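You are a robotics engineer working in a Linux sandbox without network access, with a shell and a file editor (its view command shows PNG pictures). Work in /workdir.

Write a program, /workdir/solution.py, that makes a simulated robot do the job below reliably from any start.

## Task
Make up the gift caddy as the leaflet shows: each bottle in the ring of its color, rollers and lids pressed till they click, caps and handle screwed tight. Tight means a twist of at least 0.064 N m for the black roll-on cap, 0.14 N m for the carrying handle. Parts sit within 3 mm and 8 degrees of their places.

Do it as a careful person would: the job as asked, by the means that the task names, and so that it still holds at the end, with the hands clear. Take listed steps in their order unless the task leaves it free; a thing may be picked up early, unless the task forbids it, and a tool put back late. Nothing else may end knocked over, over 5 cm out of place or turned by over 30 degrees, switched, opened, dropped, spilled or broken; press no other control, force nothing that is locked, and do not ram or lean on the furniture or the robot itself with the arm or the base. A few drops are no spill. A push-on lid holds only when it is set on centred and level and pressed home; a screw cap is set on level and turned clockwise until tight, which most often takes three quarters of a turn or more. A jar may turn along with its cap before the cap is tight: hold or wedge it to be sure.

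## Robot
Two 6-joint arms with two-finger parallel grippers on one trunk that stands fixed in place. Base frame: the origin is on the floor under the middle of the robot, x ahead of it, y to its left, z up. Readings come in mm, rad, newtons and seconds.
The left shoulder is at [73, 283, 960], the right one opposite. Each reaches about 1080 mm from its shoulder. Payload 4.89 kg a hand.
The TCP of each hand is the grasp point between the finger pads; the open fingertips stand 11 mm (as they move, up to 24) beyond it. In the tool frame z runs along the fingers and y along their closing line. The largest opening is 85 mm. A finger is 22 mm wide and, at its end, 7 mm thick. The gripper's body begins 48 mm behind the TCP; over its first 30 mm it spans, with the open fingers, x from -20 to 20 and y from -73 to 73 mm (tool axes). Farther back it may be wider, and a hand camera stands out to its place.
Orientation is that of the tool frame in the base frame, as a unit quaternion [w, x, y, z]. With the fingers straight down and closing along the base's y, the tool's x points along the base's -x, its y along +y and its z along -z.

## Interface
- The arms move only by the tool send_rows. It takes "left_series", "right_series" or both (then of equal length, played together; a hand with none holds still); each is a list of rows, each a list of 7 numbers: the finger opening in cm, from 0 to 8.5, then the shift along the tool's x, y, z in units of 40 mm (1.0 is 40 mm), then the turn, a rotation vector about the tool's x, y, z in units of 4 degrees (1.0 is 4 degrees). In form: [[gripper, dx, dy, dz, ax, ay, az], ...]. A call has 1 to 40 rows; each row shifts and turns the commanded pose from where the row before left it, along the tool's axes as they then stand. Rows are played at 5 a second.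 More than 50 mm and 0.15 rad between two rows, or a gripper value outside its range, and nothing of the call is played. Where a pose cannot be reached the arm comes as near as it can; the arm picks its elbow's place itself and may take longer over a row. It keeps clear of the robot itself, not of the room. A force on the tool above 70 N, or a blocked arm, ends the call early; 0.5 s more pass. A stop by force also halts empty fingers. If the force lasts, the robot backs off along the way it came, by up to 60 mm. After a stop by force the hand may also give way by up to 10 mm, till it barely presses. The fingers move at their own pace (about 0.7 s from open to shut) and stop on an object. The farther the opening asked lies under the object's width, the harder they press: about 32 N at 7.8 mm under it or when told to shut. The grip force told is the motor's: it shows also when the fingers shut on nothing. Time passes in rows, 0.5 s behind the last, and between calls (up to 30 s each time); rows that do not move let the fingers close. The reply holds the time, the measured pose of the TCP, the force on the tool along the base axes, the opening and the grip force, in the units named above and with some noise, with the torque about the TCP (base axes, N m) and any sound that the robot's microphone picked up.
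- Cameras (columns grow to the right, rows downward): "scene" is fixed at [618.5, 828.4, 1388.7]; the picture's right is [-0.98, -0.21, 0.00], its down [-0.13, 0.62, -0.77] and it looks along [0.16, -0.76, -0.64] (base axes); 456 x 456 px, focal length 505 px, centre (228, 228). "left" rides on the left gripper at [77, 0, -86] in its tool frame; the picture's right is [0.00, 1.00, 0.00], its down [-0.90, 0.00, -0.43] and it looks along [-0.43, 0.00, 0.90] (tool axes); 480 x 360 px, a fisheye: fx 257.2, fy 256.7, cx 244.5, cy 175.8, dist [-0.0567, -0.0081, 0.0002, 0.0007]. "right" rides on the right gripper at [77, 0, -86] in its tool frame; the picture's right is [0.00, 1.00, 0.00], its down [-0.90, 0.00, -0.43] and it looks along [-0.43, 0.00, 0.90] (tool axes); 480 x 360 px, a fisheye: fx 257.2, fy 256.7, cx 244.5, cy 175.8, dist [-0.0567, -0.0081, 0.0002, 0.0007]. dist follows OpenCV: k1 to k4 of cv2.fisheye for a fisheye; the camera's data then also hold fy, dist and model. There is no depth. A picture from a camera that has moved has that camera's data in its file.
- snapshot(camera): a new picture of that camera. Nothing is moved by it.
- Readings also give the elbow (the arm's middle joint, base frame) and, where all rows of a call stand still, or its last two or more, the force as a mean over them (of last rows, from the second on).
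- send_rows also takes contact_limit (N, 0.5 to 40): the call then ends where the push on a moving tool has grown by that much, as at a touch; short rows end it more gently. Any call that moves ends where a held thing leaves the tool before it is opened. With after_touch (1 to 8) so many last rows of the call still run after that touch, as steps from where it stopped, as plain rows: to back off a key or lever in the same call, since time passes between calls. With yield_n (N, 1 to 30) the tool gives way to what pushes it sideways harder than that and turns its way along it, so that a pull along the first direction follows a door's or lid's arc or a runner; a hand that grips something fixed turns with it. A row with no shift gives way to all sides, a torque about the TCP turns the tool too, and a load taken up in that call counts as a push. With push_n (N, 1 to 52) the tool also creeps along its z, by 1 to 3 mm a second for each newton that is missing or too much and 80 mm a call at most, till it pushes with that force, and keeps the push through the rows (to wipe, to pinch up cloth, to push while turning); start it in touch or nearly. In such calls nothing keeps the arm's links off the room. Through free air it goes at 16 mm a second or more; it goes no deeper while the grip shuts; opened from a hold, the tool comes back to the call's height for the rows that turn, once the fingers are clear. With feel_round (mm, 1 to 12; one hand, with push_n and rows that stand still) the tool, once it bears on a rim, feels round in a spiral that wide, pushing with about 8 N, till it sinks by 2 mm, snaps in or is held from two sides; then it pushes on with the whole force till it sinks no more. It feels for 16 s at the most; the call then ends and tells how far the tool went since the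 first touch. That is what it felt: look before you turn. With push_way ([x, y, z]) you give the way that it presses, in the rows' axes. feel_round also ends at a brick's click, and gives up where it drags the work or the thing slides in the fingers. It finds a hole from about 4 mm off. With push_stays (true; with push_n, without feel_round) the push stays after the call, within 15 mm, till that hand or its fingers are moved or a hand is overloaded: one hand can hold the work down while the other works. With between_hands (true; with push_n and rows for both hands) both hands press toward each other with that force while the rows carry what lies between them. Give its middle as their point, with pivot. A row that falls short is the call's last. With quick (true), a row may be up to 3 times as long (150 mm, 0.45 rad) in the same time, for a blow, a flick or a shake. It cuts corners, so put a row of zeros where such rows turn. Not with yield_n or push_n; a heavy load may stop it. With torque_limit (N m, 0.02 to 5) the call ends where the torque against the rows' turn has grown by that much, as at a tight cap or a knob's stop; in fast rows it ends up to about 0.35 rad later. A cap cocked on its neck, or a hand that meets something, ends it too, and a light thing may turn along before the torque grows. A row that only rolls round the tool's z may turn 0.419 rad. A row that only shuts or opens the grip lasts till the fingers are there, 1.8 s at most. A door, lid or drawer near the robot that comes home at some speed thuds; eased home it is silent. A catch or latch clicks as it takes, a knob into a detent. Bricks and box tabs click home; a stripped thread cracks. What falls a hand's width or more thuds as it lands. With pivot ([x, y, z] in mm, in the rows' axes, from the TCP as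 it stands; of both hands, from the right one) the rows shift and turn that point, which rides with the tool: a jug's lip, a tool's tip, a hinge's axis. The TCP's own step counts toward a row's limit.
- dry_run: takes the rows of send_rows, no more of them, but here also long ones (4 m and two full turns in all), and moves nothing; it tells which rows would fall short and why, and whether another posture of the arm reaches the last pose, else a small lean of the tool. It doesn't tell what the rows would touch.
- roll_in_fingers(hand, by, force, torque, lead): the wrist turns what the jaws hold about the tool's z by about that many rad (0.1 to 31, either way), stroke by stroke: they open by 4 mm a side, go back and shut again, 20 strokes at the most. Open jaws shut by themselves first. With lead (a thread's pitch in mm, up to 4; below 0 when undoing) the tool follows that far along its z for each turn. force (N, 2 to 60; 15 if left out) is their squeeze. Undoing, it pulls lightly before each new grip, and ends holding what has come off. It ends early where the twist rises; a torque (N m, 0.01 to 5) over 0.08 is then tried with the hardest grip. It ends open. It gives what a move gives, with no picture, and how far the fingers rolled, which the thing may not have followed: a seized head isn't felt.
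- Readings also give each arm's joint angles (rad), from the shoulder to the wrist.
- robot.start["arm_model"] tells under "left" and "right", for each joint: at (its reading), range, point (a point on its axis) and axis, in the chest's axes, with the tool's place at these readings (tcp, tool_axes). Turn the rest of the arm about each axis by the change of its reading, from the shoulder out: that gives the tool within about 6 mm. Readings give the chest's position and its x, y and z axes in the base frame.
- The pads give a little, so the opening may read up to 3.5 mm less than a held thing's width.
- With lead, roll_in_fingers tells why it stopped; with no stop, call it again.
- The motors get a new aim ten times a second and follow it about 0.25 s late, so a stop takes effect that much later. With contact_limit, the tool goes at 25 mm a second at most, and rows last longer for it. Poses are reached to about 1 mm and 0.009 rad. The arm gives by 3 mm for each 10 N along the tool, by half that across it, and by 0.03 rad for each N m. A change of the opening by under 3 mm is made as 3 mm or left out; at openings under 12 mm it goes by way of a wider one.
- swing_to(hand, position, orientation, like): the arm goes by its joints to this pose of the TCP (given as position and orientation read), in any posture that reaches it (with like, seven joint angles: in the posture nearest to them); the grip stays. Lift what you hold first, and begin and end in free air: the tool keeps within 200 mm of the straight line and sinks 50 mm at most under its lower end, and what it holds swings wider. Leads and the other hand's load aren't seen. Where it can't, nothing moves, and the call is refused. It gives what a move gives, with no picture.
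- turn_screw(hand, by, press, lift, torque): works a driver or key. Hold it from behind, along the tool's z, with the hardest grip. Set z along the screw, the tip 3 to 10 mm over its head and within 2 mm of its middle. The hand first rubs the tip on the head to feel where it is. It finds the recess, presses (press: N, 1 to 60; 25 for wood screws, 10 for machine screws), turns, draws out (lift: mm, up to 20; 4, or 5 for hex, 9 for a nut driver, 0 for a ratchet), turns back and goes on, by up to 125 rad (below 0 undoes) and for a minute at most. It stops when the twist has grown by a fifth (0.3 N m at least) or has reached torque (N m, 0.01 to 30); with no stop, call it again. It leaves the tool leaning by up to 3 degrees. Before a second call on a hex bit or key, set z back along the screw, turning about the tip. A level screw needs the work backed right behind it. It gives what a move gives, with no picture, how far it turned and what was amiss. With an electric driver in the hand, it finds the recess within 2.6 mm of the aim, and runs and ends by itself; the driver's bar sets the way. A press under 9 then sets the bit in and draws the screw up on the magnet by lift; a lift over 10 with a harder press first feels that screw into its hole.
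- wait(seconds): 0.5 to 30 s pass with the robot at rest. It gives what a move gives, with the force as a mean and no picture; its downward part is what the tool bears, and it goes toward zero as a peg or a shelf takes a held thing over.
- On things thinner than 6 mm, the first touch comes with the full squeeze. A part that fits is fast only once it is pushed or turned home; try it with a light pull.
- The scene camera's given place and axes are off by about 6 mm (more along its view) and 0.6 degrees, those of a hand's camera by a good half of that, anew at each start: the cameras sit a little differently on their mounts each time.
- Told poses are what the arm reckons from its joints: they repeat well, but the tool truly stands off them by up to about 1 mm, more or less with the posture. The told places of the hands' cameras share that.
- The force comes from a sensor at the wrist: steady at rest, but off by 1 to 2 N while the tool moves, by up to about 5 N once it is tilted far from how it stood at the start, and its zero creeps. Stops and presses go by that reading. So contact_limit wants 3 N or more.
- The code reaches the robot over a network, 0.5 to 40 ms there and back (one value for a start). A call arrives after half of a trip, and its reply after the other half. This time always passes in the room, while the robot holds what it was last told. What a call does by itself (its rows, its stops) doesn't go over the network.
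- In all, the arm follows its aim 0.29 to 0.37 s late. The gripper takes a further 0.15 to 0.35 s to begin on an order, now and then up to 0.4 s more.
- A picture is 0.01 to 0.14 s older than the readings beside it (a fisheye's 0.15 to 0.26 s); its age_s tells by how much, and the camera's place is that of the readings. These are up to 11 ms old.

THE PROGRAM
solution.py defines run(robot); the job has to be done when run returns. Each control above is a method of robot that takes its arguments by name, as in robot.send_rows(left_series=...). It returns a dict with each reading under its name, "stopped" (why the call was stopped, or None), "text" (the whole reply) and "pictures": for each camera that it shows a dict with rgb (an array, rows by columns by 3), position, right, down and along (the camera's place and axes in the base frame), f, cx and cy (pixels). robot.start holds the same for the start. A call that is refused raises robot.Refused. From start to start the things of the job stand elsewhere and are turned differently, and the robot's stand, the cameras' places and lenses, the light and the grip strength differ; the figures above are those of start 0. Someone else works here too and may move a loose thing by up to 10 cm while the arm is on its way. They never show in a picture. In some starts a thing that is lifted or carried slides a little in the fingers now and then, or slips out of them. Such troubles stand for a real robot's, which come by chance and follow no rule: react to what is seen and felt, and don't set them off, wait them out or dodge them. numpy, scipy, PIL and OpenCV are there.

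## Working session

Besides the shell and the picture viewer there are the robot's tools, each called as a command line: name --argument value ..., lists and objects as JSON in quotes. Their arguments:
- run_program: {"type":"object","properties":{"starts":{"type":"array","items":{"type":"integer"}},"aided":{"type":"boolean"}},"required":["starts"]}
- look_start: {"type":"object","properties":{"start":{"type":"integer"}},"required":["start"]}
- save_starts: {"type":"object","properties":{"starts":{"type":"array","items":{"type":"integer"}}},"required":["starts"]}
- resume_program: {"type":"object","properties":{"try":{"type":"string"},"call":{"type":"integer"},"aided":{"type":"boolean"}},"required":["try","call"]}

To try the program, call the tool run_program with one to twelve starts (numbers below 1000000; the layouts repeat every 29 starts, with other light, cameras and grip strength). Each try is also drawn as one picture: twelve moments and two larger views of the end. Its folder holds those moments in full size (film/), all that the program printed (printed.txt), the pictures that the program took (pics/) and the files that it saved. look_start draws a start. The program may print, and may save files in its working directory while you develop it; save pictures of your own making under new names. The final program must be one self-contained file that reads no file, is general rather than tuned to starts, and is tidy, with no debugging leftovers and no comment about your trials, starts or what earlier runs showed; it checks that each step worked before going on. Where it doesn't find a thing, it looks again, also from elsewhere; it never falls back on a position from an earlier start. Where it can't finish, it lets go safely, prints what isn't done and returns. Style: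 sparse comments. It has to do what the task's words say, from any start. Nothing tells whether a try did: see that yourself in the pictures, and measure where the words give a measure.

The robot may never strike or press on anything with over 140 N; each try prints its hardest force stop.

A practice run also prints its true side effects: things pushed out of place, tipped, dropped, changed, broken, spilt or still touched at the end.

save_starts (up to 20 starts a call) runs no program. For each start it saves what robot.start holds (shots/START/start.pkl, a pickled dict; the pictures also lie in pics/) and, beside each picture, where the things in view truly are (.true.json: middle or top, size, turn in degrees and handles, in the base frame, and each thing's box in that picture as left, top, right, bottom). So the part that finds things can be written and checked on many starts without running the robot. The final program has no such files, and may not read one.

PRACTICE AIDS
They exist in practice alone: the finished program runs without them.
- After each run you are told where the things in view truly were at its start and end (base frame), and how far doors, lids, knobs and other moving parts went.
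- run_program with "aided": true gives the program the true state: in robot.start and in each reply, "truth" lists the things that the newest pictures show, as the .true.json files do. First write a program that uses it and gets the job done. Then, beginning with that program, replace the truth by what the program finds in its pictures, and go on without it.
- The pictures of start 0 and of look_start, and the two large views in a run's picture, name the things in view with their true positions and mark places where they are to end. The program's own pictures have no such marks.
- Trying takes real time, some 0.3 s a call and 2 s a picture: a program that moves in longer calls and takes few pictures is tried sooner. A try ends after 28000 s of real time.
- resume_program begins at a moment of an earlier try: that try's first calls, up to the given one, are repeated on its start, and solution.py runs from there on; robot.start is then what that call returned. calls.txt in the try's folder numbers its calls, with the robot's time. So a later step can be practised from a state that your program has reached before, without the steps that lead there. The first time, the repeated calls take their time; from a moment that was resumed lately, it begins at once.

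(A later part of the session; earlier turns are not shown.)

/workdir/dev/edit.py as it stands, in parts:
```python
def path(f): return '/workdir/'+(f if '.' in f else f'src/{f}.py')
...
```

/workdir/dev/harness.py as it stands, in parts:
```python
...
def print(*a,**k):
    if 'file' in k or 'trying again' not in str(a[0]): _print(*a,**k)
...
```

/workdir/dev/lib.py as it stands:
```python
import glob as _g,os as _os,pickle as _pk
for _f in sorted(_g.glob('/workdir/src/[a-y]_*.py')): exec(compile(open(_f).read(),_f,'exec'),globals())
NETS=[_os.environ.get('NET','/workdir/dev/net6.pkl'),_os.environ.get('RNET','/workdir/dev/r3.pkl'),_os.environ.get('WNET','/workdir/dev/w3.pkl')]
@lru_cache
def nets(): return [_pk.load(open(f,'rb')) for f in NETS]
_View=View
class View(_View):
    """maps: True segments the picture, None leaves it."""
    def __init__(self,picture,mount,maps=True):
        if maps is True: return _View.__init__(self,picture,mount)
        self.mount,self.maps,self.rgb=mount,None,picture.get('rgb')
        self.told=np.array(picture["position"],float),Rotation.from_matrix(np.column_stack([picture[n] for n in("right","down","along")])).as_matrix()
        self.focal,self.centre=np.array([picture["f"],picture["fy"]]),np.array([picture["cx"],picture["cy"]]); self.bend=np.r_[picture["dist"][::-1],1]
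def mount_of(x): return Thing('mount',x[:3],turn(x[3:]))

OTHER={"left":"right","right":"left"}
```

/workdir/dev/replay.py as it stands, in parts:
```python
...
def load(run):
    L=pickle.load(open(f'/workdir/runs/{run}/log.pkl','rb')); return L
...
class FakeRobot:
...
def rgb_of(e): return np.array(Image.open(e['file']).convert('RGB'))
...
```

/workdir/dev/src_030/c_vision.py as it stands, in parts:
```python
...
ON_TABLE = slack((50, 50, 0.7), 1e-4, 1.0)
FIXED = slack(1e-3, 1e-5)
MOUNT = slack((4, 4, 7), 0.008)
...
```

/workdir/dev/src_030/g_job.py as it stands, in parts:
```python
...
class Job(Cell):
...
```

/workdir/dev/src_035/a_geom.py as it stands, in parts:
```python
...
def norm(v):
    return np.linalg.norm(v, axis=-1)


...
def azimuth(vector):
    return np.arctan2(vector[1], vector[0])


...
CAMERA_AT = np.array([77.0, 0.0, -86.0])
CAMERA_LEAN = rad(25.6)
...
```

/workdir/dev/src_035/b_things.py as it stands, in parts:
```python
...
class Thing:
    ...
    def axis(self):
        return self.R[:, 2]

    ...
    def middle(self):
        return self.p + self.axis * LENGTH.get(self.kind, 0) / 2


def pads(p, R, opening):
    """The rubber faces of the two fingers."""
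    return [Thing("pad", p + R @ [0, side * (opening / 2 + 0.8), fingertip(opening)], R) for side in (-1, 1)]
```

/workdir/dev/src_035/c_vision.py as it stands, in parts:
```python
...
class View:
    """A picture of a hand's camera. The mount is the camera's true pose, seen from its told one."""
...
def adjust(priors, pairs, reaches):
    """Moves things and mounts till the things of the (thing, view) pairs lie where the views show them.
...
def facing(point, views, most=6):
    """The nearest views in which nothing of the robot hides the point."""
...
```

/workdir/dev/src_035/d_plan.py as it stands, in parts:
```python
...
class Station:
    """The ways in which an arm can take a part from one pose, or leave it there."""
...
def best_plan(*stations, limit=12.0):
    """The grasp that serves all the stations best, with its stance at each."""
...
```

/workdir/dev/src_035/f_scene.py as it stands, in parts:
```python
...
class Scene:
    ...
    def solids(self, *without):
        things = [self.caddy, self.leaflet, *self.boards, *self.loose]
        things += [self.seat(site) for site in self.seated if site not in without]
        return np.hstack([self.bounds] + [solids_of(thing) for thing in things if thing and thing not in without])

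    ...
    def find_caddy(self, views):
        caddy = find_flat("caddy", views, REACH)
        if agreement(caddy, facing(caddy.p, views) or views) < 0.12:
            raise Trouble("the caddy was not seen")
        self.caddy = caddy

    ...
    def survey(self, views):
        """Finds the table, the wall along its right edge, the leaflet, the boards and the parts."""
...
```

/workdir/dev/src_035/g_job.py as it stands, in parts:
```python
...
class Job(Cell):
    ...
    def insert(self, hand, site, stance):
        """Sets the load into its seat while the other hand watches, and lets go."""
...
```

```bash
cd /workdir; cat src/d_plan.py src/e_robot.py
```

```text
# ---------------------------------------------------------------- planning

SOLID = np.dtype([("p", "f4", 3), ("R", "f4", (3, 3)), ("half", "f4", 3), ("round", "?"), ("extent", "f4", 3)])
Grasp = namedtuple("Grasp", "p R width cost")
Stance = namedtuple("Stance", "cost p R opening")
Plan = namedtuple("Plan", "cost grasp stances")
Strokes = namedtuple("Strokes", "cost grasp first last")

# Where the pads may close on a part: from height, to height, width.
GRIPS = {
    "bottle": [(0, 57, 26)], "roller": [(8, 17.5, 16)], "cap": [(0, 31, 25.6)], "pot": [(0, 35, 44)],
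    "lid": [(0, 12, 49.5)], "dipper": [(63.5, 84.5, 22), (0, 62, 9.2)], "handle": [(17, 112, 12), (118, 131, 31)],
}
PINCHES = {"bottle": [75, 90], "roller": [30, 45, 60, 75, 90], "cap": [45, 60, 75, 90], "pot": [90], "lid": [90]}
STANDOFF, HOVER, TRAVEL_ROOM, STROKE_PLAY = 55.0, 40.0, 20.0, 10.0
CRUISE, LOADED_CRUISE = TABLE + 105, TABLE + 45
SPINS = turn(UP * (np.arange(24) * np.pi / 12)[:, None])


def solid(p, R, half, is_round=False):
    return np.array([(p, R, half, is_round, abs(R) @ half)], SOLID)


def box(low, high):
    return solid(np.add(low, high) / 2, np.eye(3), np.subtract(high, low) / 2)


def solids_of(thing):
    def post(at, low, high, radius):
        return solid(thing.at([*at, (low + high) / 2]), thing.R, [radius, radius, (high - low) / 2], True)

    if thing.kind in PARTS:
        return np.hstack([post((0, 0), cut[0][0], cut[-1][0], max(r for _, r in cut)) for cut in PROFILES[thing.kind]])
    if thing.kind == "leaflet":
        # The fingertips may reach into the corner at its foot. Farther up it is given more and more room.
        half = np.array([40, LEAFLET_HALF_WIDTH + 12, np.hypot(*LEAFLET[1]) / 2 + 12])
        R = thing.R @ turn([0, np.arctan2(*LEAFLET[1]) - 0.04, 0])
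        return solid(thing.at([1.5, 0, 0]) + R @ [half[0], 0, half[2] - 12], R, half)
    size = CADDY_SIZE if thing.kind == "caddy" else BOARD_SIZE
    return np.hstack([solid(thing.p, thing.R, size)] + [
        post(at, size[2], size[2] + height, radius) for at, radius, height in STANDS.get(thing.kind, ())])


def room(balls, solids, others=None, most=TRAVEL_ROOM + 5):
    """The least distance from each set of balls to the solids and to other balls."""
    flat = np.ascontiguousarray(balls.reshape(-1, 4).T, np.float32)
    centres, radii = flat[:3], flat[3]
    low, high = (centres - radii).min(1) - most, (centres + radii).max(1) + most
    least = radii + most
    for p, R, half, is_round, _ in solids[((solids["p"] + solids["extent"] > low)
                                           & (solids["p"] - solids["extent"] < high)).all(1)]:
        off = abs(R.T @ centres - (p @ R)[:, None])
        if is_round:
            off[1] = np.sqrt(off[0] ** 2 + off[1] ** 2)
            off, half = off[1:], half[1:]
        off = np.maximum(off - half[:, None], 0)
        least = np.minimum(least, np.sqrt((off * off).sum(0)))
    if others is not None:
        near = others[((others[:, :3] + others[:, 3:] > low) & (others[:, :3] - others[:, 3:] < high)).all(1)]
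        if len(near):
            least = np.minimum(least, (cdist(centres.T, near[:, :3]) - near[:, 3]).min(1))
    return (least - radii).reshape(balls.shape[:-1]).min(-1)


def skin(part):
    """Small balls that cover a part."""
    rings = [(h, np.interp(h, *zip(*cut))) for cut in PROFILES[part.kind]
             for h in np.linspace(cut[0][0], cut[-1][0], 2 + int(cut[-1][0] - cut[0][0]) // 12)]
    points = part.at(lathe(rings)[::2])
    return np.column_stack([points, np.ones(len(points))])


def sweep_room(arm, p, R, sweep, solids, others=None):
    """The room along short straight moves, each (opening, back along the tool, up), and the joints' margin."""
    at = np.array([p - R[..., 2] * back + UP * up for _, back, up in sweep])
    q, margin = arm.joints(at, np.broadcast_to(R, at.shape + (3,)))
    hand = np.array([carry(hand_balls(round(opening)), here, R) for (opening, _, _), here in zip(sweep, at)])
    groups = hand[..., :-BODY_BALLS, :], hand[..., -BODY_BALLS:, :], arm.balls(q)
    return np.min([room(balls, solids, others, 8) for balls in groups], (0, 1)), margin.min(0)


def strain(clear, margin):
    """A cost that grows as the room or the joints' margin shrinks."""
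    cost = 2 / np.clip(clear + 0.5, 0.1, 8) + 0.05 / np.clip(margin + 0.02, 0.01, 0.3)
    return np.where((clear > 0.4) & (margin > 0.01), cost, np.inf)


@lru_cache
def grasps(kind):
    """Tool poses in the part's frame. Each stands for all its turns about the part's axis."""
    found, own = {}, solids_of(Thing(kind, np.zeros(3), np.eye(3)))
    for low, high, width in GRIPS[kind]:
        tip, line = fingertip(width), np.arange(low, high, 0.25)[:, None] * UP
        for lean in rad(np.arange(-180, 180, 15)):
            R = downward(0, lean)
            shallow = (width / 2 - 1.8 - PAD_HALF_WIDTH * abs(np.cos(lean))) / max(abs(np.sin(lean)), 0.1)
            heights = np.arange(low - 3, high + 5, max(2, (high - low) / 8))
            for depth, height in itertools.product({np.clip(shallow, -6, 12), 6, 12}, heights):
                p = UP * height - R[:, 2] * (tip - depth)
                x, _, z = ((line - p) @ R).T
                contact = np.sum((abs(x) < PAD_HALF_WIDTH) & (z < tip) & (z > tip - PAD_LENGTH)) / 4
                if contact > 6.5 and room(carry(hand_balls(round(width) + 3), p, R), own) > 0.8:
                    cost = 10 / min(contact, 22) + abs(height - LENGTH[kind] / 2) / 200
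                    found[lean, *np.round(p)] = Grasp(p, R, width, cost)
    return [*found.values(), *pinches(kind)]


def pinches(kind):
    """Grasps from end to end or on the slant, to get a short part out of a corner."""
    corners = np.array([(0, side * r, h) for cut in PROFILES[kind] for h, r in cut for side in (-1, 1)])
    for slant in rad(PINCHES.get(kind, [])):
        tilted = turn([slant, 0, 0])
        reach = corners @ tilted[:, 1]
        ends, width = corners[[reach.argmin(), reach.argmax()]], round(np.ptp(reach))
        middle = ends.mean(0) if slant < 1.5 else UP * LENGTH[kind] / 2
        for lean, aside, short in itertools.product(np.arange(12 if slant < 1.5 else 1) * np.pi / 6, (-6, -3, 0, 3, 6), (0, 3)):
            R = tilted @ turn([0, lean, 0])
            depth = min(RADIUS[kind] - 2.5, 12) - short
            yield Grasp(middle + R @ [aside, 0, depth - fingertip(width)], R, width, 3.5 - slant + abs(aside) / 6 + short)


def grasp_of(load, width):
    """The grasp by which a hand holds its load, which is given in the tool's frame."""
    return Grasp(-load.p @ load.R, load.R.T, width, 0.0)


class Station:
    """The ways in which an arm can take a part from one pose, or leave it there."""

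    def __init__(self, arm, part, solids, choice=None, others=None, rise=HOVER):
        self.arm, self.solids, self.others, self.rise, self.known = arm, solids, others, rise, {}
        self.grasps = choice or grasps(part.kind)
        spins = part.R @ SPINS
        self.p = part.p + np.einsum("sij,gj->gsi", spins, [grasp.p for grasp in self.grasps])
        self.R = spins @ np.array([grasp.R for grasp in self.grasps])[:, None]
        self.ease, self.least = np.full((2, *self.p.shape[:2]), np.inf)
        widths = np.array([[grasp.width] for grasp in self.grasps])
        for width in np.unique(widths):
            able = (widths == width) & (self.R[..., 2, 2] < -0.15)
            p, R, balls = self.p[able], self.R[able], hand_balls(round(width))
            if able.any():
                q, margin = arm.joints(p, R)
                tips = balls[(balls[:, 2] > fingertip(width) - 8) & (balls[:, 0] != 0)]
                clear = np.minimum(room(carry(tips, p, R), solids, most=8), room(carry(balls[-3:], p, R), solids, most=8))
                snags = sum((norm(p - at) < 12) & ((R * axes).sum((1, 2)) > 2.8) for at, axes in arm.snags)
                self.ease[able] = 2 * (1 + R[:, 2, 2]) + 0.05 * abs(q[:, 5]) + 1.5 * snags
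                self.least[able] = self.ease[able] + strain(clear, margin)

    def stance(self, index):
        """The best way to stand with one grasp, if there is any."""
        if index not in self.known:
            width, best, order = self.grasps[index].width, None, np.argsort(self.least[index])
            for spins in np.split(order, 6):
                spins = spins[self.least[index, spins] < (best.cost - 0.1 if best else np.inf)]
                if not len(spins):
                    break
                p, R = self.p[index, spins], self.R[index, spins]
                shut = self.check(p, R, [(width, 0, self.rise * f) for f in (0, 0.35, 1)])
                for play in np.minimum((18, 10, 5), 85 - width) if np.isfinite(strain(*shut)).any() else ():
                    clear, margin = np.minimum(shut, self.check(p, R, [
                        (width + play, back, 0) for back in (0, 12, 28, STANDOFF)]))
                    costs = self.ease[index, spins] + strain(np.minimum(clear, play / 2), margin)
                    i = costs.argmin()
                    if costs[i] < (best.cost if best else np.inf):
                        best = Stance(costs[i], p[i], R[i], width + play)
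            self.known[index] = best
        return self.known[index]

    def check(self, p, R, sweep):
        return sweep_room(self.arm, p, R, sweep, self.solids, self.others)


def best_plan(*stations, limit=12.0):
    """The grasp that serves all the stations best, with its stance at each."""
    bounds = sum(station.least.min(1) for station in stations) + [grasp.cost for grasp in stations[0].grasps]
    best = None
    for count, index in enumerate(np.argsort(bounds)):
        if bounds[index] + 0.01 * count >= limit:
            break
        if all(station.stance(index) for station in stations):
            grasp, stances = stations[0].grasps[index], [station.stance(index) for station in stations]
            cost = grasp.cost + sum(stance.cost for stance in stances)
            if cost < limit:
                best, limit = Plan(cost, grasp, stances), cost
    return best


def resting_poses(part, spot):
    """The ways in which a part can be left on a spot of the table."""
    kind = part.kind
    standing = [part.moved(spot, np.eye(3))] * (kind not in ("dipper", "handle"))
    return standing + slanted_poses(part, spot, 0)


def slanted_poses(part, spot, slope):
    """The part, touching a spot of the table, with its axis at a slope towards each of eight sides."""
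    poses = [part.moved(spot, upright(axis)) for axis in sights(slope, *np.arange(8) * np.pi / 4)]
    return [pose.moved(pose.p + np.r_[(spot - pose.middle)[:2], spot[2] - skin(pose)[:, 2].min()], pose.R) for pose in poses]


def holds(arm, bottle, solids):
    """The stances in which a hand can hold a seated bottle from the side, the best first."""
    width, found = GRIPS["bottle"][0][2], []
    for lean, height in itertools.product(rad([50, 56, 62, 68, -62, -70, -78, -86]), (36, 46)):
        R = SPINS @ downward(0, lean)
        p = bottle.at(UP * height) - R[..., 2] * (fingertip(width) - 10)
        sweep = [(width, 0, 0)] + [(width + STROKE_PLAY, back, 0) for back in (0, 12, 28, STANDOFF)]
        costs = strain(*sweep_room(arm, p, R, sweep, solids)) + R[:, 2, 2] ** 2
        found += [Stance(*stance, width + STROKE_PLAY) for stance in zip(costs, p, R) if np.isfinite(stance[0])]
    return sorted(found, key=lambda stance: stance.cost)


def presses(kind):
    """Poses of the shut fingertips on the middle of a part's top."""
    found = []
    for lean in rad([0, 10, -10, 20, -20, 30, -30]):
        R = downward(0, lean)
        edge = -np.sign(R[2, 0]) * (kind == "lid" and lean != 0) * PAD_HALF_WIDTH
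        found.append(Grasp(UP * LENGTH[kind] - R @ [edge, 0, fingertip(0)], R, 0, 3 * abs(lean)))
    return found


def spun(grasp, foot, angle):
    """The tool's pose for a grasp on an upright part, turned about its axis."""
    spin = turn(UP * angle)
    return foot + spin @ grasp.p, spin @ grasp.R


def strokes(arm, part, solids, hindrances):
    """For each set of balls to keep clear of, the best strokes, clockwise from the first angle to the last."""
    angles = -np.arange(48) * np.pi / 24
    spins, ways = part.R @ turn(UP * angles[:, None]), []
    low, high, width = GRIPS[part.kind][-1]
    sweep = [(width, 0, -5), (width + STROKE_PLAY, 0, 0), (width + STROKE_PLAY, 0, HOVER)]
    for lean in rad([0, 8, -8, 15, -15, 23, -23, 30, -30]):
        R = downward(0, lean)
        depth = min(high - low + 3, 20)
        grasp = Grasp(UP * (high - depth) - R[:, 2] * (fingertip(width) - 3 * abs(lean)), R, width, 4 * abs(lean))
        p, R = part.p + spins @ grasp.p, spins @ grasp.R
        ways.append((grasp, p, R, *sweep_room(arm, p, R, sweep, solids)))
    for others in hindrances:
        best = Strokes(np.inf, None, 0, 0)
        for grasp, p, R, clear, margin in ways:
            able, clear = np.isfinite(strain(clear - 2, margin - 0.02)), clear.copy()
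            if able.any() and grasp.cost < best.cost:
                clear[able] = np.minimum(clear[able], sweep_room(arm, p[able], R[able], sweep[:2], solids[:0], others)[0] - 1)
                costs = np.tile(strain(clear - 2, margin - 0.02), 2)
                for count in (3, 4, 6, 9, 12, 16, 22, 30, 40):
                    worst = grasp.cost + 16 / count + sliding_window_view(costs, count + 1).max(1)[:48]
                    if worst.min() < best.cost:
                        first = angles[worst.argmin()]
                        best = Strokes(worst.min(), grasp, first, first + count * angles[1])
        yield best


def lookouts(arm, target, distances):
    """Tool poses whose camera sees the target clear of the fingers, with their eyes and joints."""
    yaw, pitch, distance = np.array(list(itertools.product(
        np.arange(16) * np.pi / 8, rad(np.arange(-60, 76, 15)), distances))).T
    R = turn(UP * yaw[:, None]) @ turn([0, -1, 0] * pitch[:, None]) @ downward()
    lean = CAMERA_LEAN - rad(6)
    eye = target - R @ [-np.sin(lean), 0, np.cos(lean)] * distance[:, None]
    p = eye - R @ CAMERA_AT
    q, margin = arm.joints(p, R)
    able = margin > 0.06
    return p[able], R[able], eye[able], q[able]


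def legs(arm, stops):
    return [np.linspace(a, b, 2 + int(max(abs(b - a).max() / 0.04, norm(arm.pose(a)[0] - arm.pose(b)[0]) / 12)))
            for a, b in zip(stops, stops[1:]) if abs(b - a).max() > 1e-4]


def route(arm, start, goal, balls, solids, others, cruise):
    """Legs of joint angles from one pose to another. The balls are given in the tool frame."""
    def measure(q):
        p, R = arm.pose(q)
        hand, (solved, margin) = carry(balls, p, R), arm.joints(p, R)
        clear = np.minimum(room(hand, solids, others), room(arm.balls(q), solids, others))
        return p, (hand[..., 2] - hand[..., 3]).min(1), clear, margin - abs(solved - q).max(1)

    def free(stops, rising=0.0):
        """Whether a way keeps its distance. Near its ends it may be as low and as close as they are."""
        p, lowest, clear, margin = measure(np.vstack([stops[0], *legs(arm, stops)]))
        away = p[:, None] - ends
        floor = (end_lowest + 3 * rising * (norm(away[..., :2]) - 15) - 3).min(1)
        need = (end_clear + rising * norm(away) - 1).min(1)
        return (margin.min() > min(0, *end_margin) - 1e-4 and (lowest >= np.minimum(floor, cruise)).all()
                and (clear >= np.minimum(need, TRAVEL_ROOM)).all())

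    def raised(p, R, level):
        places = np.r_[p[:2], level] + unit((arm.base - p) * [1, 1, 0]) * np.arange(0, 120, 10)[:, None]
        q, margin = arm.joints(places, np.tile(R, (len(places), 1, 1)))
        return q[(margin > 0.02).argmax()]

    first, last = arm.joints(*start)[0], arm.joints(*goal)[0]
    ends, end_lowest, end_clear, end_margin = measure(np.array([first, last]))
    tries = [()]
    for level in ends[:, 2].max() + np.array([0, 15, 30, 50, 70, 100, 150, 210]):
        a, b = raised(*start, level), raised(*goal, level)
        tries += [(a,), (b,), (a, b)]
    for rising, vias in itertools.product((0.25, 0), tries):
        if free([first, *vias, last], rising):
            return legs(arm, [first, *vias, last])
    stops = detour(first, last, free)
    return stops and legs(arm, stops)


def detour(first, last, free):
    """Grows a tree of free steps from either end till the two meet."""
    trees, random = ([[first]], [[last]]), np.random.default_rng()
    for i in range(500):
        aim = first + (last - first) * random.random(6) + random.normal([0, -0.3, 0.3, 0, 0, 0], 0.6)
        path = min(trees[i % 2], key=lambda path: norm(path[-1] - aim))
        path = path + [path[-1] + unit(aim - path[-1]) * random.uniform(0.1, 0.6)]
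        if free(path[-2:]):
            trees[i % 2].append(path)
            back = min(trees[1 - i % 2], key=lambda back: norm(back[-1] - path[-1]))
            if free([path[-1], back[-1]]):
                stops = back + path[::-1] if i % 2 else path + back[::-1]
                for k in range(len(stops) - 2, 0, -1):
                    if free([stops[k - 1], stops[k + 1]]):
                        del stops[k]
                return stops
    return None
# ---------------------------------------------------------------- the hands

ROW_SHIFT, LOADED_ROW_SHIFT, ROW_TURN, SQUEEZE = 45.0, 28.0, 0.14, 8.0


class Link:
    """The robot, with its latest readings and a count of the clicks that it has heard."""

    def __init__(self, robot):
        self.robot, self.readings, self.clicks = robot, dict(robot.start), 0

    def call(self, control, **arguments):
        try:
            reply = getattr(self.robot, control)(**arguments)
        except self.robot.Refused as refusal:
            raise Trouble(f"a call was refused: {refusal}") from None
        self.readings.update(reply)
        self.clicks += any(sound in str(reply.get("heard")) for sound in ("snap", "click"))
        return reply


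class Hand:
    """An arm with its gripper and camera. p and R are the pose last asked for; the load is in the tool's frame."""

    def __init__(self, link, name):
        self.link, self.name = link, name
        self.arm = Arm(link.robot.start, name)
        self.mount = Thing("mount", np.zeros(3), np.eye(3))
        self.opening, self.load, self.misses, self.busy = min(self.width, 85.0), None, 0, False
        self.sync()
        self.first_pads = pads(self.p, self.R, self.width)

    def reading(self, name):
        return np.array(self.link.readings[f"{self.name}_{name}"], float)

    @property
    def width(self):
        return float(np.clip(self.reading("gripper_width"), 0, 86))

    def measured(self):
        return self.reading("position"), Rotation.from_quat(self.reading("orientation")[[1, 2, 3, 0]]).as_matrix()

    def sync(self):
        self.p, self.R = self.measured()

    def holds(self):
        return self.reading("grasp_force") > 8 and self.width > self.opening + 3

    def carried(self):
        p, R = self.measured()
        return self.load.moved(p + R @ self.load.p, R @ self.load.R)

    def take(self, part):
        p, R = self.measured()
        self.load = part.moved((part.p - p) @ R, R.T @ part.R)

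    def shape(self, opening=None):
        """Balls in the tool frame that cover the hand and its load, now and at another opening."""
        openings = {round(min(width, 85)) for width in (self.width, self.width if opening is None else opening)}
        return np.vstack([*map(hand_balls, openings), *([skin(self.load)] if self.load else [])])

    def body(self, *poses, opening=None):
        """Balls that cover the arm, as it stands or at the given poses."""
        return np.vstack([balls for p, R in poses or [(self.p, self.R)]
                          for balls in (carry(self.shape(opening), p, R), self.arm.balls(self.arm.joints(p, R)[0]))])

    def play(self, poses, rest=0, **limits):
        """Goes through the poses, one a row, and rests for some rows. Tells whether a limit ended it."""
        poses = poses + [poses[-1]] * rest
        for first in range(0, len(poses), 40):
            rows = []
            for p, R in poses[first:first + 40]:
                shift, twist = (p - self.p) @ self.R / 40, np.degrees(turn_of(self.R.T @ R)) / 4
                rows.append([round(float(value), 6) for value in (self.opening / 10, *shift, *twist)])
                self.p, self.R = p, R
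            try:
                stopped = self.link.call("send_rows", **{self.name + "_series": rows}, **limits)["stopped"]
            except Trouble:
                self.sync()
                raise
            if stopped:
                self.sync()
            if self.load and not self.holds():
                raise Trouble(f"the {self.load.kind} slipped out of the fingers")
            if stopped and not limits:
                raise Trouble(stopped)
            if stopped:
                return True
        return False

    def move(self, p, R=None, step=ROW_SHIFT / 2, rest=0, **limits):
        twist = turn_of(self.R.T @ (self.R if R is None else R))
        count = int(max(norm(p - self.p) / step, norm(twist) / ROW_TURN)) + 1
        return self.play([(self.p + (p - self.p) * f, self.R @ turn(twist * f))
                          for f in np.arange(1, count + 1) / count], rest, **limits)

    def settle(self, p, R=None):
        """Goes to a pose in free air and takes out what is left of the miss."""
        R = self.R if R is None else R
        for _ in range(2):
            self.move(p, R, rest=2)
            self.sync()
            if norm(self.p - p) < 0.25 and norm(turn_of(self.R.T @ R)) < 0.004:
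                break

    def follow(self, legs):
        poses = [(self.p, self.R)]
        for leg in legs:
            p, R = self.arm.pose(leg)
            effort = np.maximum(norm(np.diff(p, axis=0)) / (LOADED_ROW_SHIFT if self.load else ROW_SHIFT),
                                norm(turn_of(np.swapaxes(R[:-1], 1, 2) @ R[1:])) / ROW_TURN)
            run = np.r_[0, np.cumsum(effort + 1e-9)]
            # The last row of each leg is a short one, so that the arm does not cut the corner.
            ease = min(0.3, run[-1] / 2)
            marks = np.r_[np.linspace(0, run[-1] - ease, 2 + int(run[-1] - ease))[1:], run[-1]]
            share = np.interp(marks, run, np.linspace(0, 1, len(run)))
            poses += zip(*self.arm.pose(leg[0] + (leg[-1] - leg[0]) * share[:, None]))
        self.play(poses[1:] or poses, rest=2)
        self.sync()

    def grip(self, opening):
        self.opening = float(np.clip(opening, 0, 85))
        self.play([(self.p, self.R)], rest=2)

    def push(self):
        """The upward force on the tool. It is exact after rows of rest."""
        return self.reading("mean force")[2]

    def wrench(self):
        return np.array([self.reading("force"), self.reading("torque")])

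    def twist(self, point, zero):
        """The torque about the vertical through a point, beyond an earlier wrench."""
        force, torque = self.wrench() - zero
        return (torque + np.cross(self.measured()[0] - point, force) / 1000)[2]

    def look(self):
        return View(self.link.call("snapshot", camera=self.name)["pictures"][self.name], self.mount)
```

```bash
cd /workdir; cat src/b_things.py; sed -n 40,179p src/a_geom.py
```

```text
# ---------------------------------------------------------------- the things

TABLE = 740.0
COLOURS = ("lavender", "green", "rose", "citrus")
PARTS = ("bottle", "roller", "cap", "pot", "lid", "dipper", "handle")
CHANNELS = PARTS + ("robot", "caddy", "stand", "board", "leaflet", "table", "face", "hollow") + COLOURS

# The convex sections of each part, as (height, radius) pairs.
PROFILES = {
    "bottle": [[(0, 13), (57, 13), (62, 8)], [(62, 8), (74, 8)]],
    "roller": [[(0, 5.8), (8, 5.8)], [(8, 8), (17.5, 8), (21, 3.6), (22, 1.5)]],
    "cap": [[(0, 12.7), (31, 12.7)]],
    "pot": [[(0, 22), (35, 22)]],
    "lid": [[(0, 24.5), (12, 24.5)]],
    "dipper": [[(0, 4.6), (62, 4.6)], [(62, 6), (63.5, 11), (84.5, 11), (89, 3)]],
    "handle": [[(0, 3.9), (10, 3.9)], [(10, 8.5), (14, 8.5), (17, 6)], [(17, 6), (112, 6)],
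               [(112, 7), (118, 15), (131, 15), (135, 10)]],
}
LENGTH = {kind: sections[-1][-1][0] for kind, sections in PROFILES.items()}
RADIUS = {kind: max(r for section in sections for _, r in section) for kind, sections in PROFILES.items()}

CADDY_SIZE, BOARD_SIZE = (115, 78, 24.8), (120, 114, 10)
RINGS = [(x, 46) for x in (-84, -28, 28, 84)]
WELLS = [(x, -46) for x in (-72, 0, 72)]
DIPPER_HOLE, INSERT = (92, -3), (0, 0)
HOLES = [(at, 13.55) for at in RINGS] + [(at, 22.5) for at in WELLS] + [(DIPPER_HOLE, 5), (INSERT, 4)]
# The stands on the two boards: place, radius and height.
STANDS = {
    "bottle board": [((x, y), r, h) for x, r, h in ((-75, 11, 12), (78, 17.5, 6)) for y in (-84, -28, 28, 84)],
    "pot board": [((85, 50), 12.5, 28), ((85, -50), 13, 20)],
}
LEAFLET = [(0, 0), (141, 266), (190, 0)]
LEAFLET_HALF_WIDTH = 210

# What the net marks in one channel: a union of convex pieces. A flat one shows from the side it faces.
Patch = namedtuple("Patch", "channel pieces facing inner")


def patch(channel, pieces, facing=0):
    pieces = [np.array(piece, float) for piece in pieces]
    mixes = [np.random.default_rng(0).dirichlet(np.full(len(piece), 2.0 / len(piece)), 12) for piece in pieces]
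    return Patch(channel, pieces, facing, np.vstack([mix @ piece for mix, piece in zip(mixes, pieces)]))


def lathe(section, at=(0, 0)):
    spokes = heading(np.arange(24) * np.pi / 12) * 1.005
    return np.vstack([spokes * radius + [*at, height] for height, radius in section])


def block(x, y, *heights):
    return list(itertools.product((-x, x), (-y, y), heights))


def disc(channel, height, radius, facing=1):
    return patch(channel, [lathe([(height, radius)])], facing)


SHAPES = {kind: [patch(kind, map(lathe, sections))] for kind, sections in PROFILES.items()}
SHAPES["bottle"] += [patch("colour", [lathe([(19.5, 13), (53, 13)])]), disc("face", 74, 8)]
SHAPES["roller"] += [patch("face", [lathe([(18.5, 5), (21, 3.6), (22, 1.5)])], 1), disc("hollow", 0, 5.8, -1)]
SHAPES["cap"] += [disc("face", 31, 12.7), disc("hollow", 0, 10, -1)]
SHAPES["pot"] += [disc("hollow", 35, 20)]
SHAPES["lid"] += [disc("face", 12, 24.5), disc("hollow", 0, 22.5, -1)]
SHAPES["caddy"] = [
    patch("caddy", [block(*CADDY_SIZE, 0)]), patch("face", [block(*CADDY_SIZE)], 1),
    patch("colour", [lathe([(CADDY_SIZE[2], 19.5)], at) for at in RINGS], 1),
    patch("hollow", [lathe([(CADDY_SIZE[2], radius)], at) for at, radius in HOLES], 1)]
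SHAPES.update({name: [
    patch("board", [block(*BOARD_SIZE, 0)]),
    patch("stand", [lathe([(BOARD_SIZE[2], r), (BOARD_SIZE[2] + h, r)], at) for at, r, h in stands])]
    for name, stands in STANDS.items()})
SHAPES["leaflet"] = [patch("leaflet", [[(x, y * LEAFLET_HALF_WIDTH, z) for x, z in LEAFLET for y in (-1, 1)]])]
PAD_OUTLINE = [(PAD_HALF_WIDTH, -PAD_LENGTH), (PAD_HALF_WIDTH, -5), (9.5, -1.9), (6, -0.5)]
SHAPES["pad"] = [patch("face", [[(side * x, y, z) for side in (-1, 1) for x, z in PAD_OUTLINE for y in (-0.6, 0.6)]])]


def upright(axis):
    return np.column_stack([*across(axis), axis])


class Thing:
    def __init__(self, kind, p, R, colour=None, hidden_below=0.0):
        self.kind, self.p, self.R = kind, np.array(p, float), R
        self.colour, self.hidden_below = colour, hidden_below

    def moved(self, p, R):
        return Thing(self.kind, p, R, self.colour)

    def at(self, local):
        return self.p + np.asarray(local, float) @ self.R.T

    def local(self, points):
        return (points - self.p) @ self.R

    @property
    def axis(self):
        return self.R[:, 2]

    @property
    def middle(self):
        return self.p + self.axis * LENGTH.get(self.kind, 0) / 2


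def pads(p, R, opening):
    """The rubber faces of the two fingers."""
    return [Thing("pad", p + R @ [0, side * (opening / 2 + 0.8), fingertip(opening)], R) for side in (-1, 1)]
def unit(v):
    v = np.asarray(v, float)
    return v / (norm(v)[..., None] + 1e-12)


def dot(a, b):
    return (a * b).sum(-1)


def turn(vector):
    return Rotation.from_rotvec(vector).as_matrix()


def turn_of(matrix):
    return Rotation.from_matrix(matrix).as_rotvec()


def heading(yaw):
    return np.stack([np.cos(yaw), np.sin(yaw), np.zeros_like(yaw)], -1)


def sights(elevation, *azimuths):
    """Unit vectors that rise by some degrees."""
    return heading(np.array(azimuths, float)) * np.cos(rad(elevation)) + UP * np.sin(rad(elevation))


def azimuth(vector):
    return np.arctan2(vector[1], vector[0])


def across(axis):
    """Two unit vectors square to the axis; the first is level."""
    first = unit(np.cross(UP, axis)) if abs(axis[2]) < 0.999 else unit(np.cross(axis, [1.0, 0, 0]))
    return first, np.cross(axis, first)


def downward(yaw=0.0, pitch=0.0):
    """Fingers down, then pitched forward, then turned about the vertical."""
    return turn(UP * yaw) @ turn([0, -pitch, 0]) @ np.diag([-1.0, 1, -1])


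# ---------------------------------------------------------------- the robot's body

UPPER_ARM, FOREARM, WRIST_LINK, WRIST_OFFSET, TOOL_LENGTH = 425.0, 392.0, 100.0, 134.0, 242.0
JOINT_LOW = np.array([-2.9, -1.6, 0.16, -1.05, 0.2, -2.98])
JOINT_HIGH = np.array([2.9, 1.88, 2.75, 4.65, 2.9, 2.98])
CAMERA_AT = np.array([77.0, 0.0, -86.0])
CAMERA_LEAN = rad(25.6)
PAD_LENGTH, PAD_HALF_WIDTH = 37.5, 11.0
BODY_BALLS = 9


def fingertip(opening):
    """How far the fingertips stand beyond the TCP."""
    return np.sqrt(57.5 ** 2 - (opening / 2 - 5.7) ** 2) - 32.8


@lru_cache(256)
def hand_balls(opening):
    """Balls (x, y, z, radius) in the tool frame that cover the hand."""
    half, tip = opening / 2, fingertip(opening)
    finger = [(x, half + y, tip - t, 1.0) for x in (-10, 0, 10) for y in (1, 6) for t in (1, 7, 15, 25, 36)]
    finger += [(x * w, half + y, tip - t, r) for x in (-1, 1)
               for w, y, t, r in ((4, 9.5, 9, 4), (4, 11, 18, 6), (4, 14, 28, 8), (8, 11, 44, 9), (5, 22, 40, 7))]
    swing = 0.58 - np.arcsin((half - 5.7) / 57.5)
    knuckle = np.array([30.6 + 32.5 * np.cos(swing), -83.3 + 32.5 * np.sin(swing)])
    for f in (0, 0.33, 0.67, 1):
        y, z = knuckle * f + np.array([half + 25, tip - 50]) * (1 - f)
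        finger += [(x, y, z, 9.5) for x in (-6, 6)]
    finger += [(x, half / 2 + 10, tip / 2 - 60, 9) for x in (-11, 11)]
    finger += [(0, 10, -62, 17), (0, 26, -80, 19), (0, 44, -82, 10)]
    finger += [(-47, 7, z, 15) for z in (-92, -108)]
    body = [(0, 0, z, 45) for z in (-122, -142, -165, -190, -215)] + [(0, 0, -242, 49), (0, 0, -260, 49)]
    body += [(55, 0, -113, 14), (80, 0, -99, 23)]
    finger = np.array(finger)
    return np.vstack([finger, finger * [1, -1, 1, 1], body])


def carry(balls, p, R):
    """Balls given in the tool frame, at one or many poses."""
    centres = np.asarray(p)[..., None, :] + balls[:, :3] @ np.swapaxes(R, -1, -2)
    return np.concatenate([centres, np.broadcast_to(balls[:, 3:], centres.shape[:-1] + (1,))], -1)


def gap(balls, others):
    return (cdist(balls[:, :3], others[:, :3]) - balls[:, 3:] - others[:, 3]).min()


class Arm:
    def __init__(self, start, hand):
        self.side, self.snags = SIDE[hand], []
        self.base = np.add(start["arm_model"][hand]["point"][0], np.round(start["chest position"]))

    def joints(self, p, R):
        """Joint angles for tool poses, and how far inside the joints' ranges they lie."""
        s, z = self.side, R[..., 2]
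        wrist = p - TOOL_LENGTH * z - self.base
        out = np.sqrt(np.maximum(norm(wrist[..., :2]) ** 2 - WRIST_OFFSET ** 2, 1))
        pan = np.arctan2(wrist[..., 1], wrist[..., 0]) + s * np.arctan2(WRIST_OFFSET, out)
        ahead, aside = heading(pan), heading(pan + np.pi / 2)
        link = unit(np.cross(z, aside))
        dip = np.arctan2(-link[..., 2], dot(link, ahead))
        a, b = out - WRIST_LINK * np.cos(dip), wrist[..., 2] + WRIST_LINK * np.sin(dip)
        bend = (a * a + b * b - UPPER_ARM ** 2 - FOREARM ** 2) / (2 * UPPER_ARM * FOREARM)
        elbow = np.arccos(np.clip(bend, -1, 1))
        lift = np.arctan2(a, b) - np.arctan2(FOREARM * np.sin(elbow), UPPER_ARM + FOREARM * np.cos(elbow))
        q = np.stack([-s * pan, lift, elbow, (lift + elbow - dip + 1.3) % (2 * np.pi) - 1.3,
                      np.arccos(np.clip(-s * dot(z, aside), -1, 1)),
                      s * np.arctan2(dot(np.cross(link, R[..., 0]), z), -dot(link, R[..., 0]))], -1)
        camera = p + R @ hand_balls(0)[-1, :3]
        forearm = self.balls(q)[..., 3:-3, :]
        free = (norm(forearm[..., :3] - camera[..., None, :]) - forearm[..., 3]).min(-1) - hand_balls(0)[-1, 3]
        return q, np.minimum(np.minimum(q - JOINT_LOW, JOINT_HIGH - q).min(-1), free / 100)

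    def _chain(self, q):
        ahead, aside = heading(-self.side * q[..., 0]), heading(np.pi / 2 - self.side * q[..., 0])

        def along(angle):
            return np.sin(angle)[..., None] * ahead + np.cos(angle)[..., None] * UP

        elbow = self.base + UPPER_ARM * along(q[..., 1])
        end = elbow + FOREARM * along(q[..., 1] + q[..., 2])
        return elbow, end, along(q[..., 1] + q[..., 2] - q[..., 3] + np.pi / 2), -self.side * aside

    def pose(self, q):
        _, end, link, inward = self._chain(q)
        z = np.sin(q[..., 4:5]) * self.side * np.cross(link, inward) + np.cos(q[..., 4:5]) * inward
        x = self.side * np.sin(q[..., 5:]) * np.cross(z, link) - np.cos(q[..., 5:]) * link
        p = end + WRIST_OFFSET * inward + WRIST_LINK * link + TOOL_LENGTH * z
        return p, np.stack([x, np.cross(z, x), z], -1)

    def balls(self, q):
        elbow, end, link, inward = self._chain(q)
        balls = [(end + inward * WRIST_OFFSET + link * t, 49) for t in (-15, 15, 50)]
        balls += [(end + inward * t, 49) for t in (-20, 20, 60, 95)]
        balls += [(end + (elbow - end) * t + inward * 7, 51) for t in np.arange(0.1, 0.95, 0.1)]
        balls += [(elbow + inward * t, 67) for t in (0, 70, 140)]
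        return np.stack([np.concatenate([c, np.full(c.shape[:-1] + (1,), r)], -1) for c, r in balls], -2)
```

```bash
cd /workdir/dev; export OPENBLAS_NUM_THREADS=1; cat > blind.py <<'E'
# rebuilds views and the survey of a run that had no harness
from replay import *
def pics(run):
    fs=sorted((f for f in glob.glob(f'/workdir/runs/{run}/pics/*.png') if not os.path.basename(f).startswith('000_')),key=lambda f:int(os.path.basename(f).split('_')[0]))
    calls=[l.split() for l in open(f'/workdir/runs/{run}/calls.txt')]; snaps=[c for c in calls if c[-1]=='snapshot']
    assert len(snaps)==len(fs),(len(snaps),len(fs))
    return [dict(json.load(open(f[:-3]+'json')),file=f,hand='left' if 'left' in os.path.basename(f) else 'right',call=int(c[0]),t=float(c[1])) for f,c in zip(fs,snaps)]
def tool_of(e):
    c,s=np.cos(CAMERA_LEAN),np.sin(CAMERA_LEAN); A=np.array([[0,1,0],[-c,0,-s],[-s,0,c]]).T
    R=Rotation.from_matrix(np.column_stack([e[k] for k in('right','down','along')])@A.T).as_matrix(); return np.array(e['position'])-R@CAMERA_AT,R
def rebuilt(run,n=18):
    E=pics(run); j=Job(FakeRobot({})); s=j.scene; M={h.name:h.mount for h in j.hands}
    V=lambda e:View(dict(e,rgb=rgb_of(e)),M[e['hand']])
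    views=[V(e) for e in E[:n-6]]; close=[V(e) for e in E[n-6:n]]
    s.find_caddy(views); s.find_caddy(close)
    priors={s.caddy:ON_TABLE,**{h.mount:MOUNT for h in j.hands}}; pairs=[(s.caddy,v) for v in close+facing(s.caddy.p,views)]
    for h in j.hands:
        e=dict(json.load(open(f'/workdir/runs/{run}/pics/000_{h.name}.json')),file=f'/workdir/runs/{run}/pics/000_{h.name}.png',hand=h.name); v=V(e)
        for pad in pads(*tool_of(e),85.3): priors[pad]=FIXED; pairs.append((pad,v))
    adjust(priors,pairs,(12,9,7,5,3,2,2)); s.survey(views+close)
    return j,E,V
def show(t): return '%s %s axis %s'%(t.kind,t.middle.round(1),t.axis.round(2))
E
python - <<'E'
import sys; sys.path.insert(0,'/workdir/dev')
from blind import *
j,E,V=rebuilt('035_start150'); s=j.scene
for t in s.loose: print(show(t),round(s.loose[t],2))
for b in s.boards: print(b.kind,b.p.round(1),np.degrees(azimuth(b.R[:,0])).round(1))
print(s.bounds['p'],s.bounds['half'])
r=min(s.loose,key=lambda t:norm(t.middle-[733,141,765]))
print(show(r)); 
for h in j.hands:
    pl=best_plan(Station(h.arm,r,s.solids(r))); print(h.name,pl and pl.cost)
print([(i,e['hand'][0],round(e['t'])) for i,e in enumerate(E) if 400<e['t']<800])
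E
```

```text
lid [ 732.  -324.4  756. ] axis [0. 0. 1.] 1.48
pot [ 790.9 -487.   757.5] axis [0. 0. 1.] 1.46
lid [ 804.8 -247.8  756. ] axis [ 0. -0.  1.] 1.46
pot [ 812.  -324.7  767.5] axis [0. 0. 1.] 1.46
lid [ 816.9 -403.   756. ] axis [-0.  0.  1.] 1.39
pot [ 946.8 -314.6  760.9] axis [0.29 0.01 0.96] 1.3
cap [721.3 377.2 755.5] axis [ 0. -0.  1.] 1.3
cap [857.2 381.1 755.5] axis [ 0. -0.  1.] 1.13
handle [ 873.8 -463.   755.5] axis [0.18 0.97 0.18] 1.11
roller [770.  199.4 758. ] axis [-0.9  -0.45  0.  ] 1.1
cap [839.9  71.  752.7] axis [-0.12 -0.99 -0.  ] 1.03
cap [796.1 374.1 752.7] axis [0.07 1.   0.  ] 1.02
bottle [912.9 334.2 787. ] axis [-0. -0.  1.] 1.0
roller [828.7 201.1 758. ] axis [ 0.6 -0.8 -0. ] 0.97
bottle [902.4 228.8 787. ] axis [-0. -0.  1.] 0.93
bottle [960.3 234.6 777. ] axis [-0.  0.  1.] 0.91
bottle [946.5 173.7 777. ] axis [-0. -0.  1.] 0.9
roller [750.8 269.9 758. ] axis [-0.04 -1.    0.  ] 0.85
roller [732.6 141.6 761. ] axis [-0. -0.  1.] 0.83
dipper [ 893.6 -273.7  794.5] axis [-0. -0.  1.] 0.45
bottle board [806.9 225.5 740. ] 0.1
pot board [ 807.5 -324.6  740. ] -0.0
[[ -135.      0.    550. ]
 [ 1045.      0.    370. ]
 [  500.  -1092.5  1250. ]
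 [   60.  -1077.5  1250. ]] [[ 365.   200.   550. ]
 [ 455.  1500.   370. ]
 [1000.   407.5 1250. ]
 [ 560.   422.5 1250. ]]
roller [732.6 141.6 761. ] axis [-0. -0.  1.]
left None
right None
[(78, 'l', 408), (79, 'l', 412), (80, 'l', 427), (81, 'l', 463), (82, 'l', 467), (83, 'l', 473), (84, 'r', 495), (85, 'l', 495), (86, 'r', 495), (87, 'l', 498), (88, 'r', 498), (89, 'l', 510), (90, 'r', 510), (91, 'l', 555), (92, 'l', 558), (93, 'l', 562), (94, 'l', 569), (95, 'l', 577), (96, 'l', 581), (97, 'l', 584), (98, 'r', 608), (99, 'l', 608), (100, 'r', 608), (101, 'l', 613), (102, 'r', 613), (103, 'l', 626), (104, 'r', 626), (105, 'r', 633), (106, 'l', 646), (107, 'l', 768), (108, 'r', 768), (109, 'l', 773), (110, 'l', 776), (111, 'l', 780)]
```

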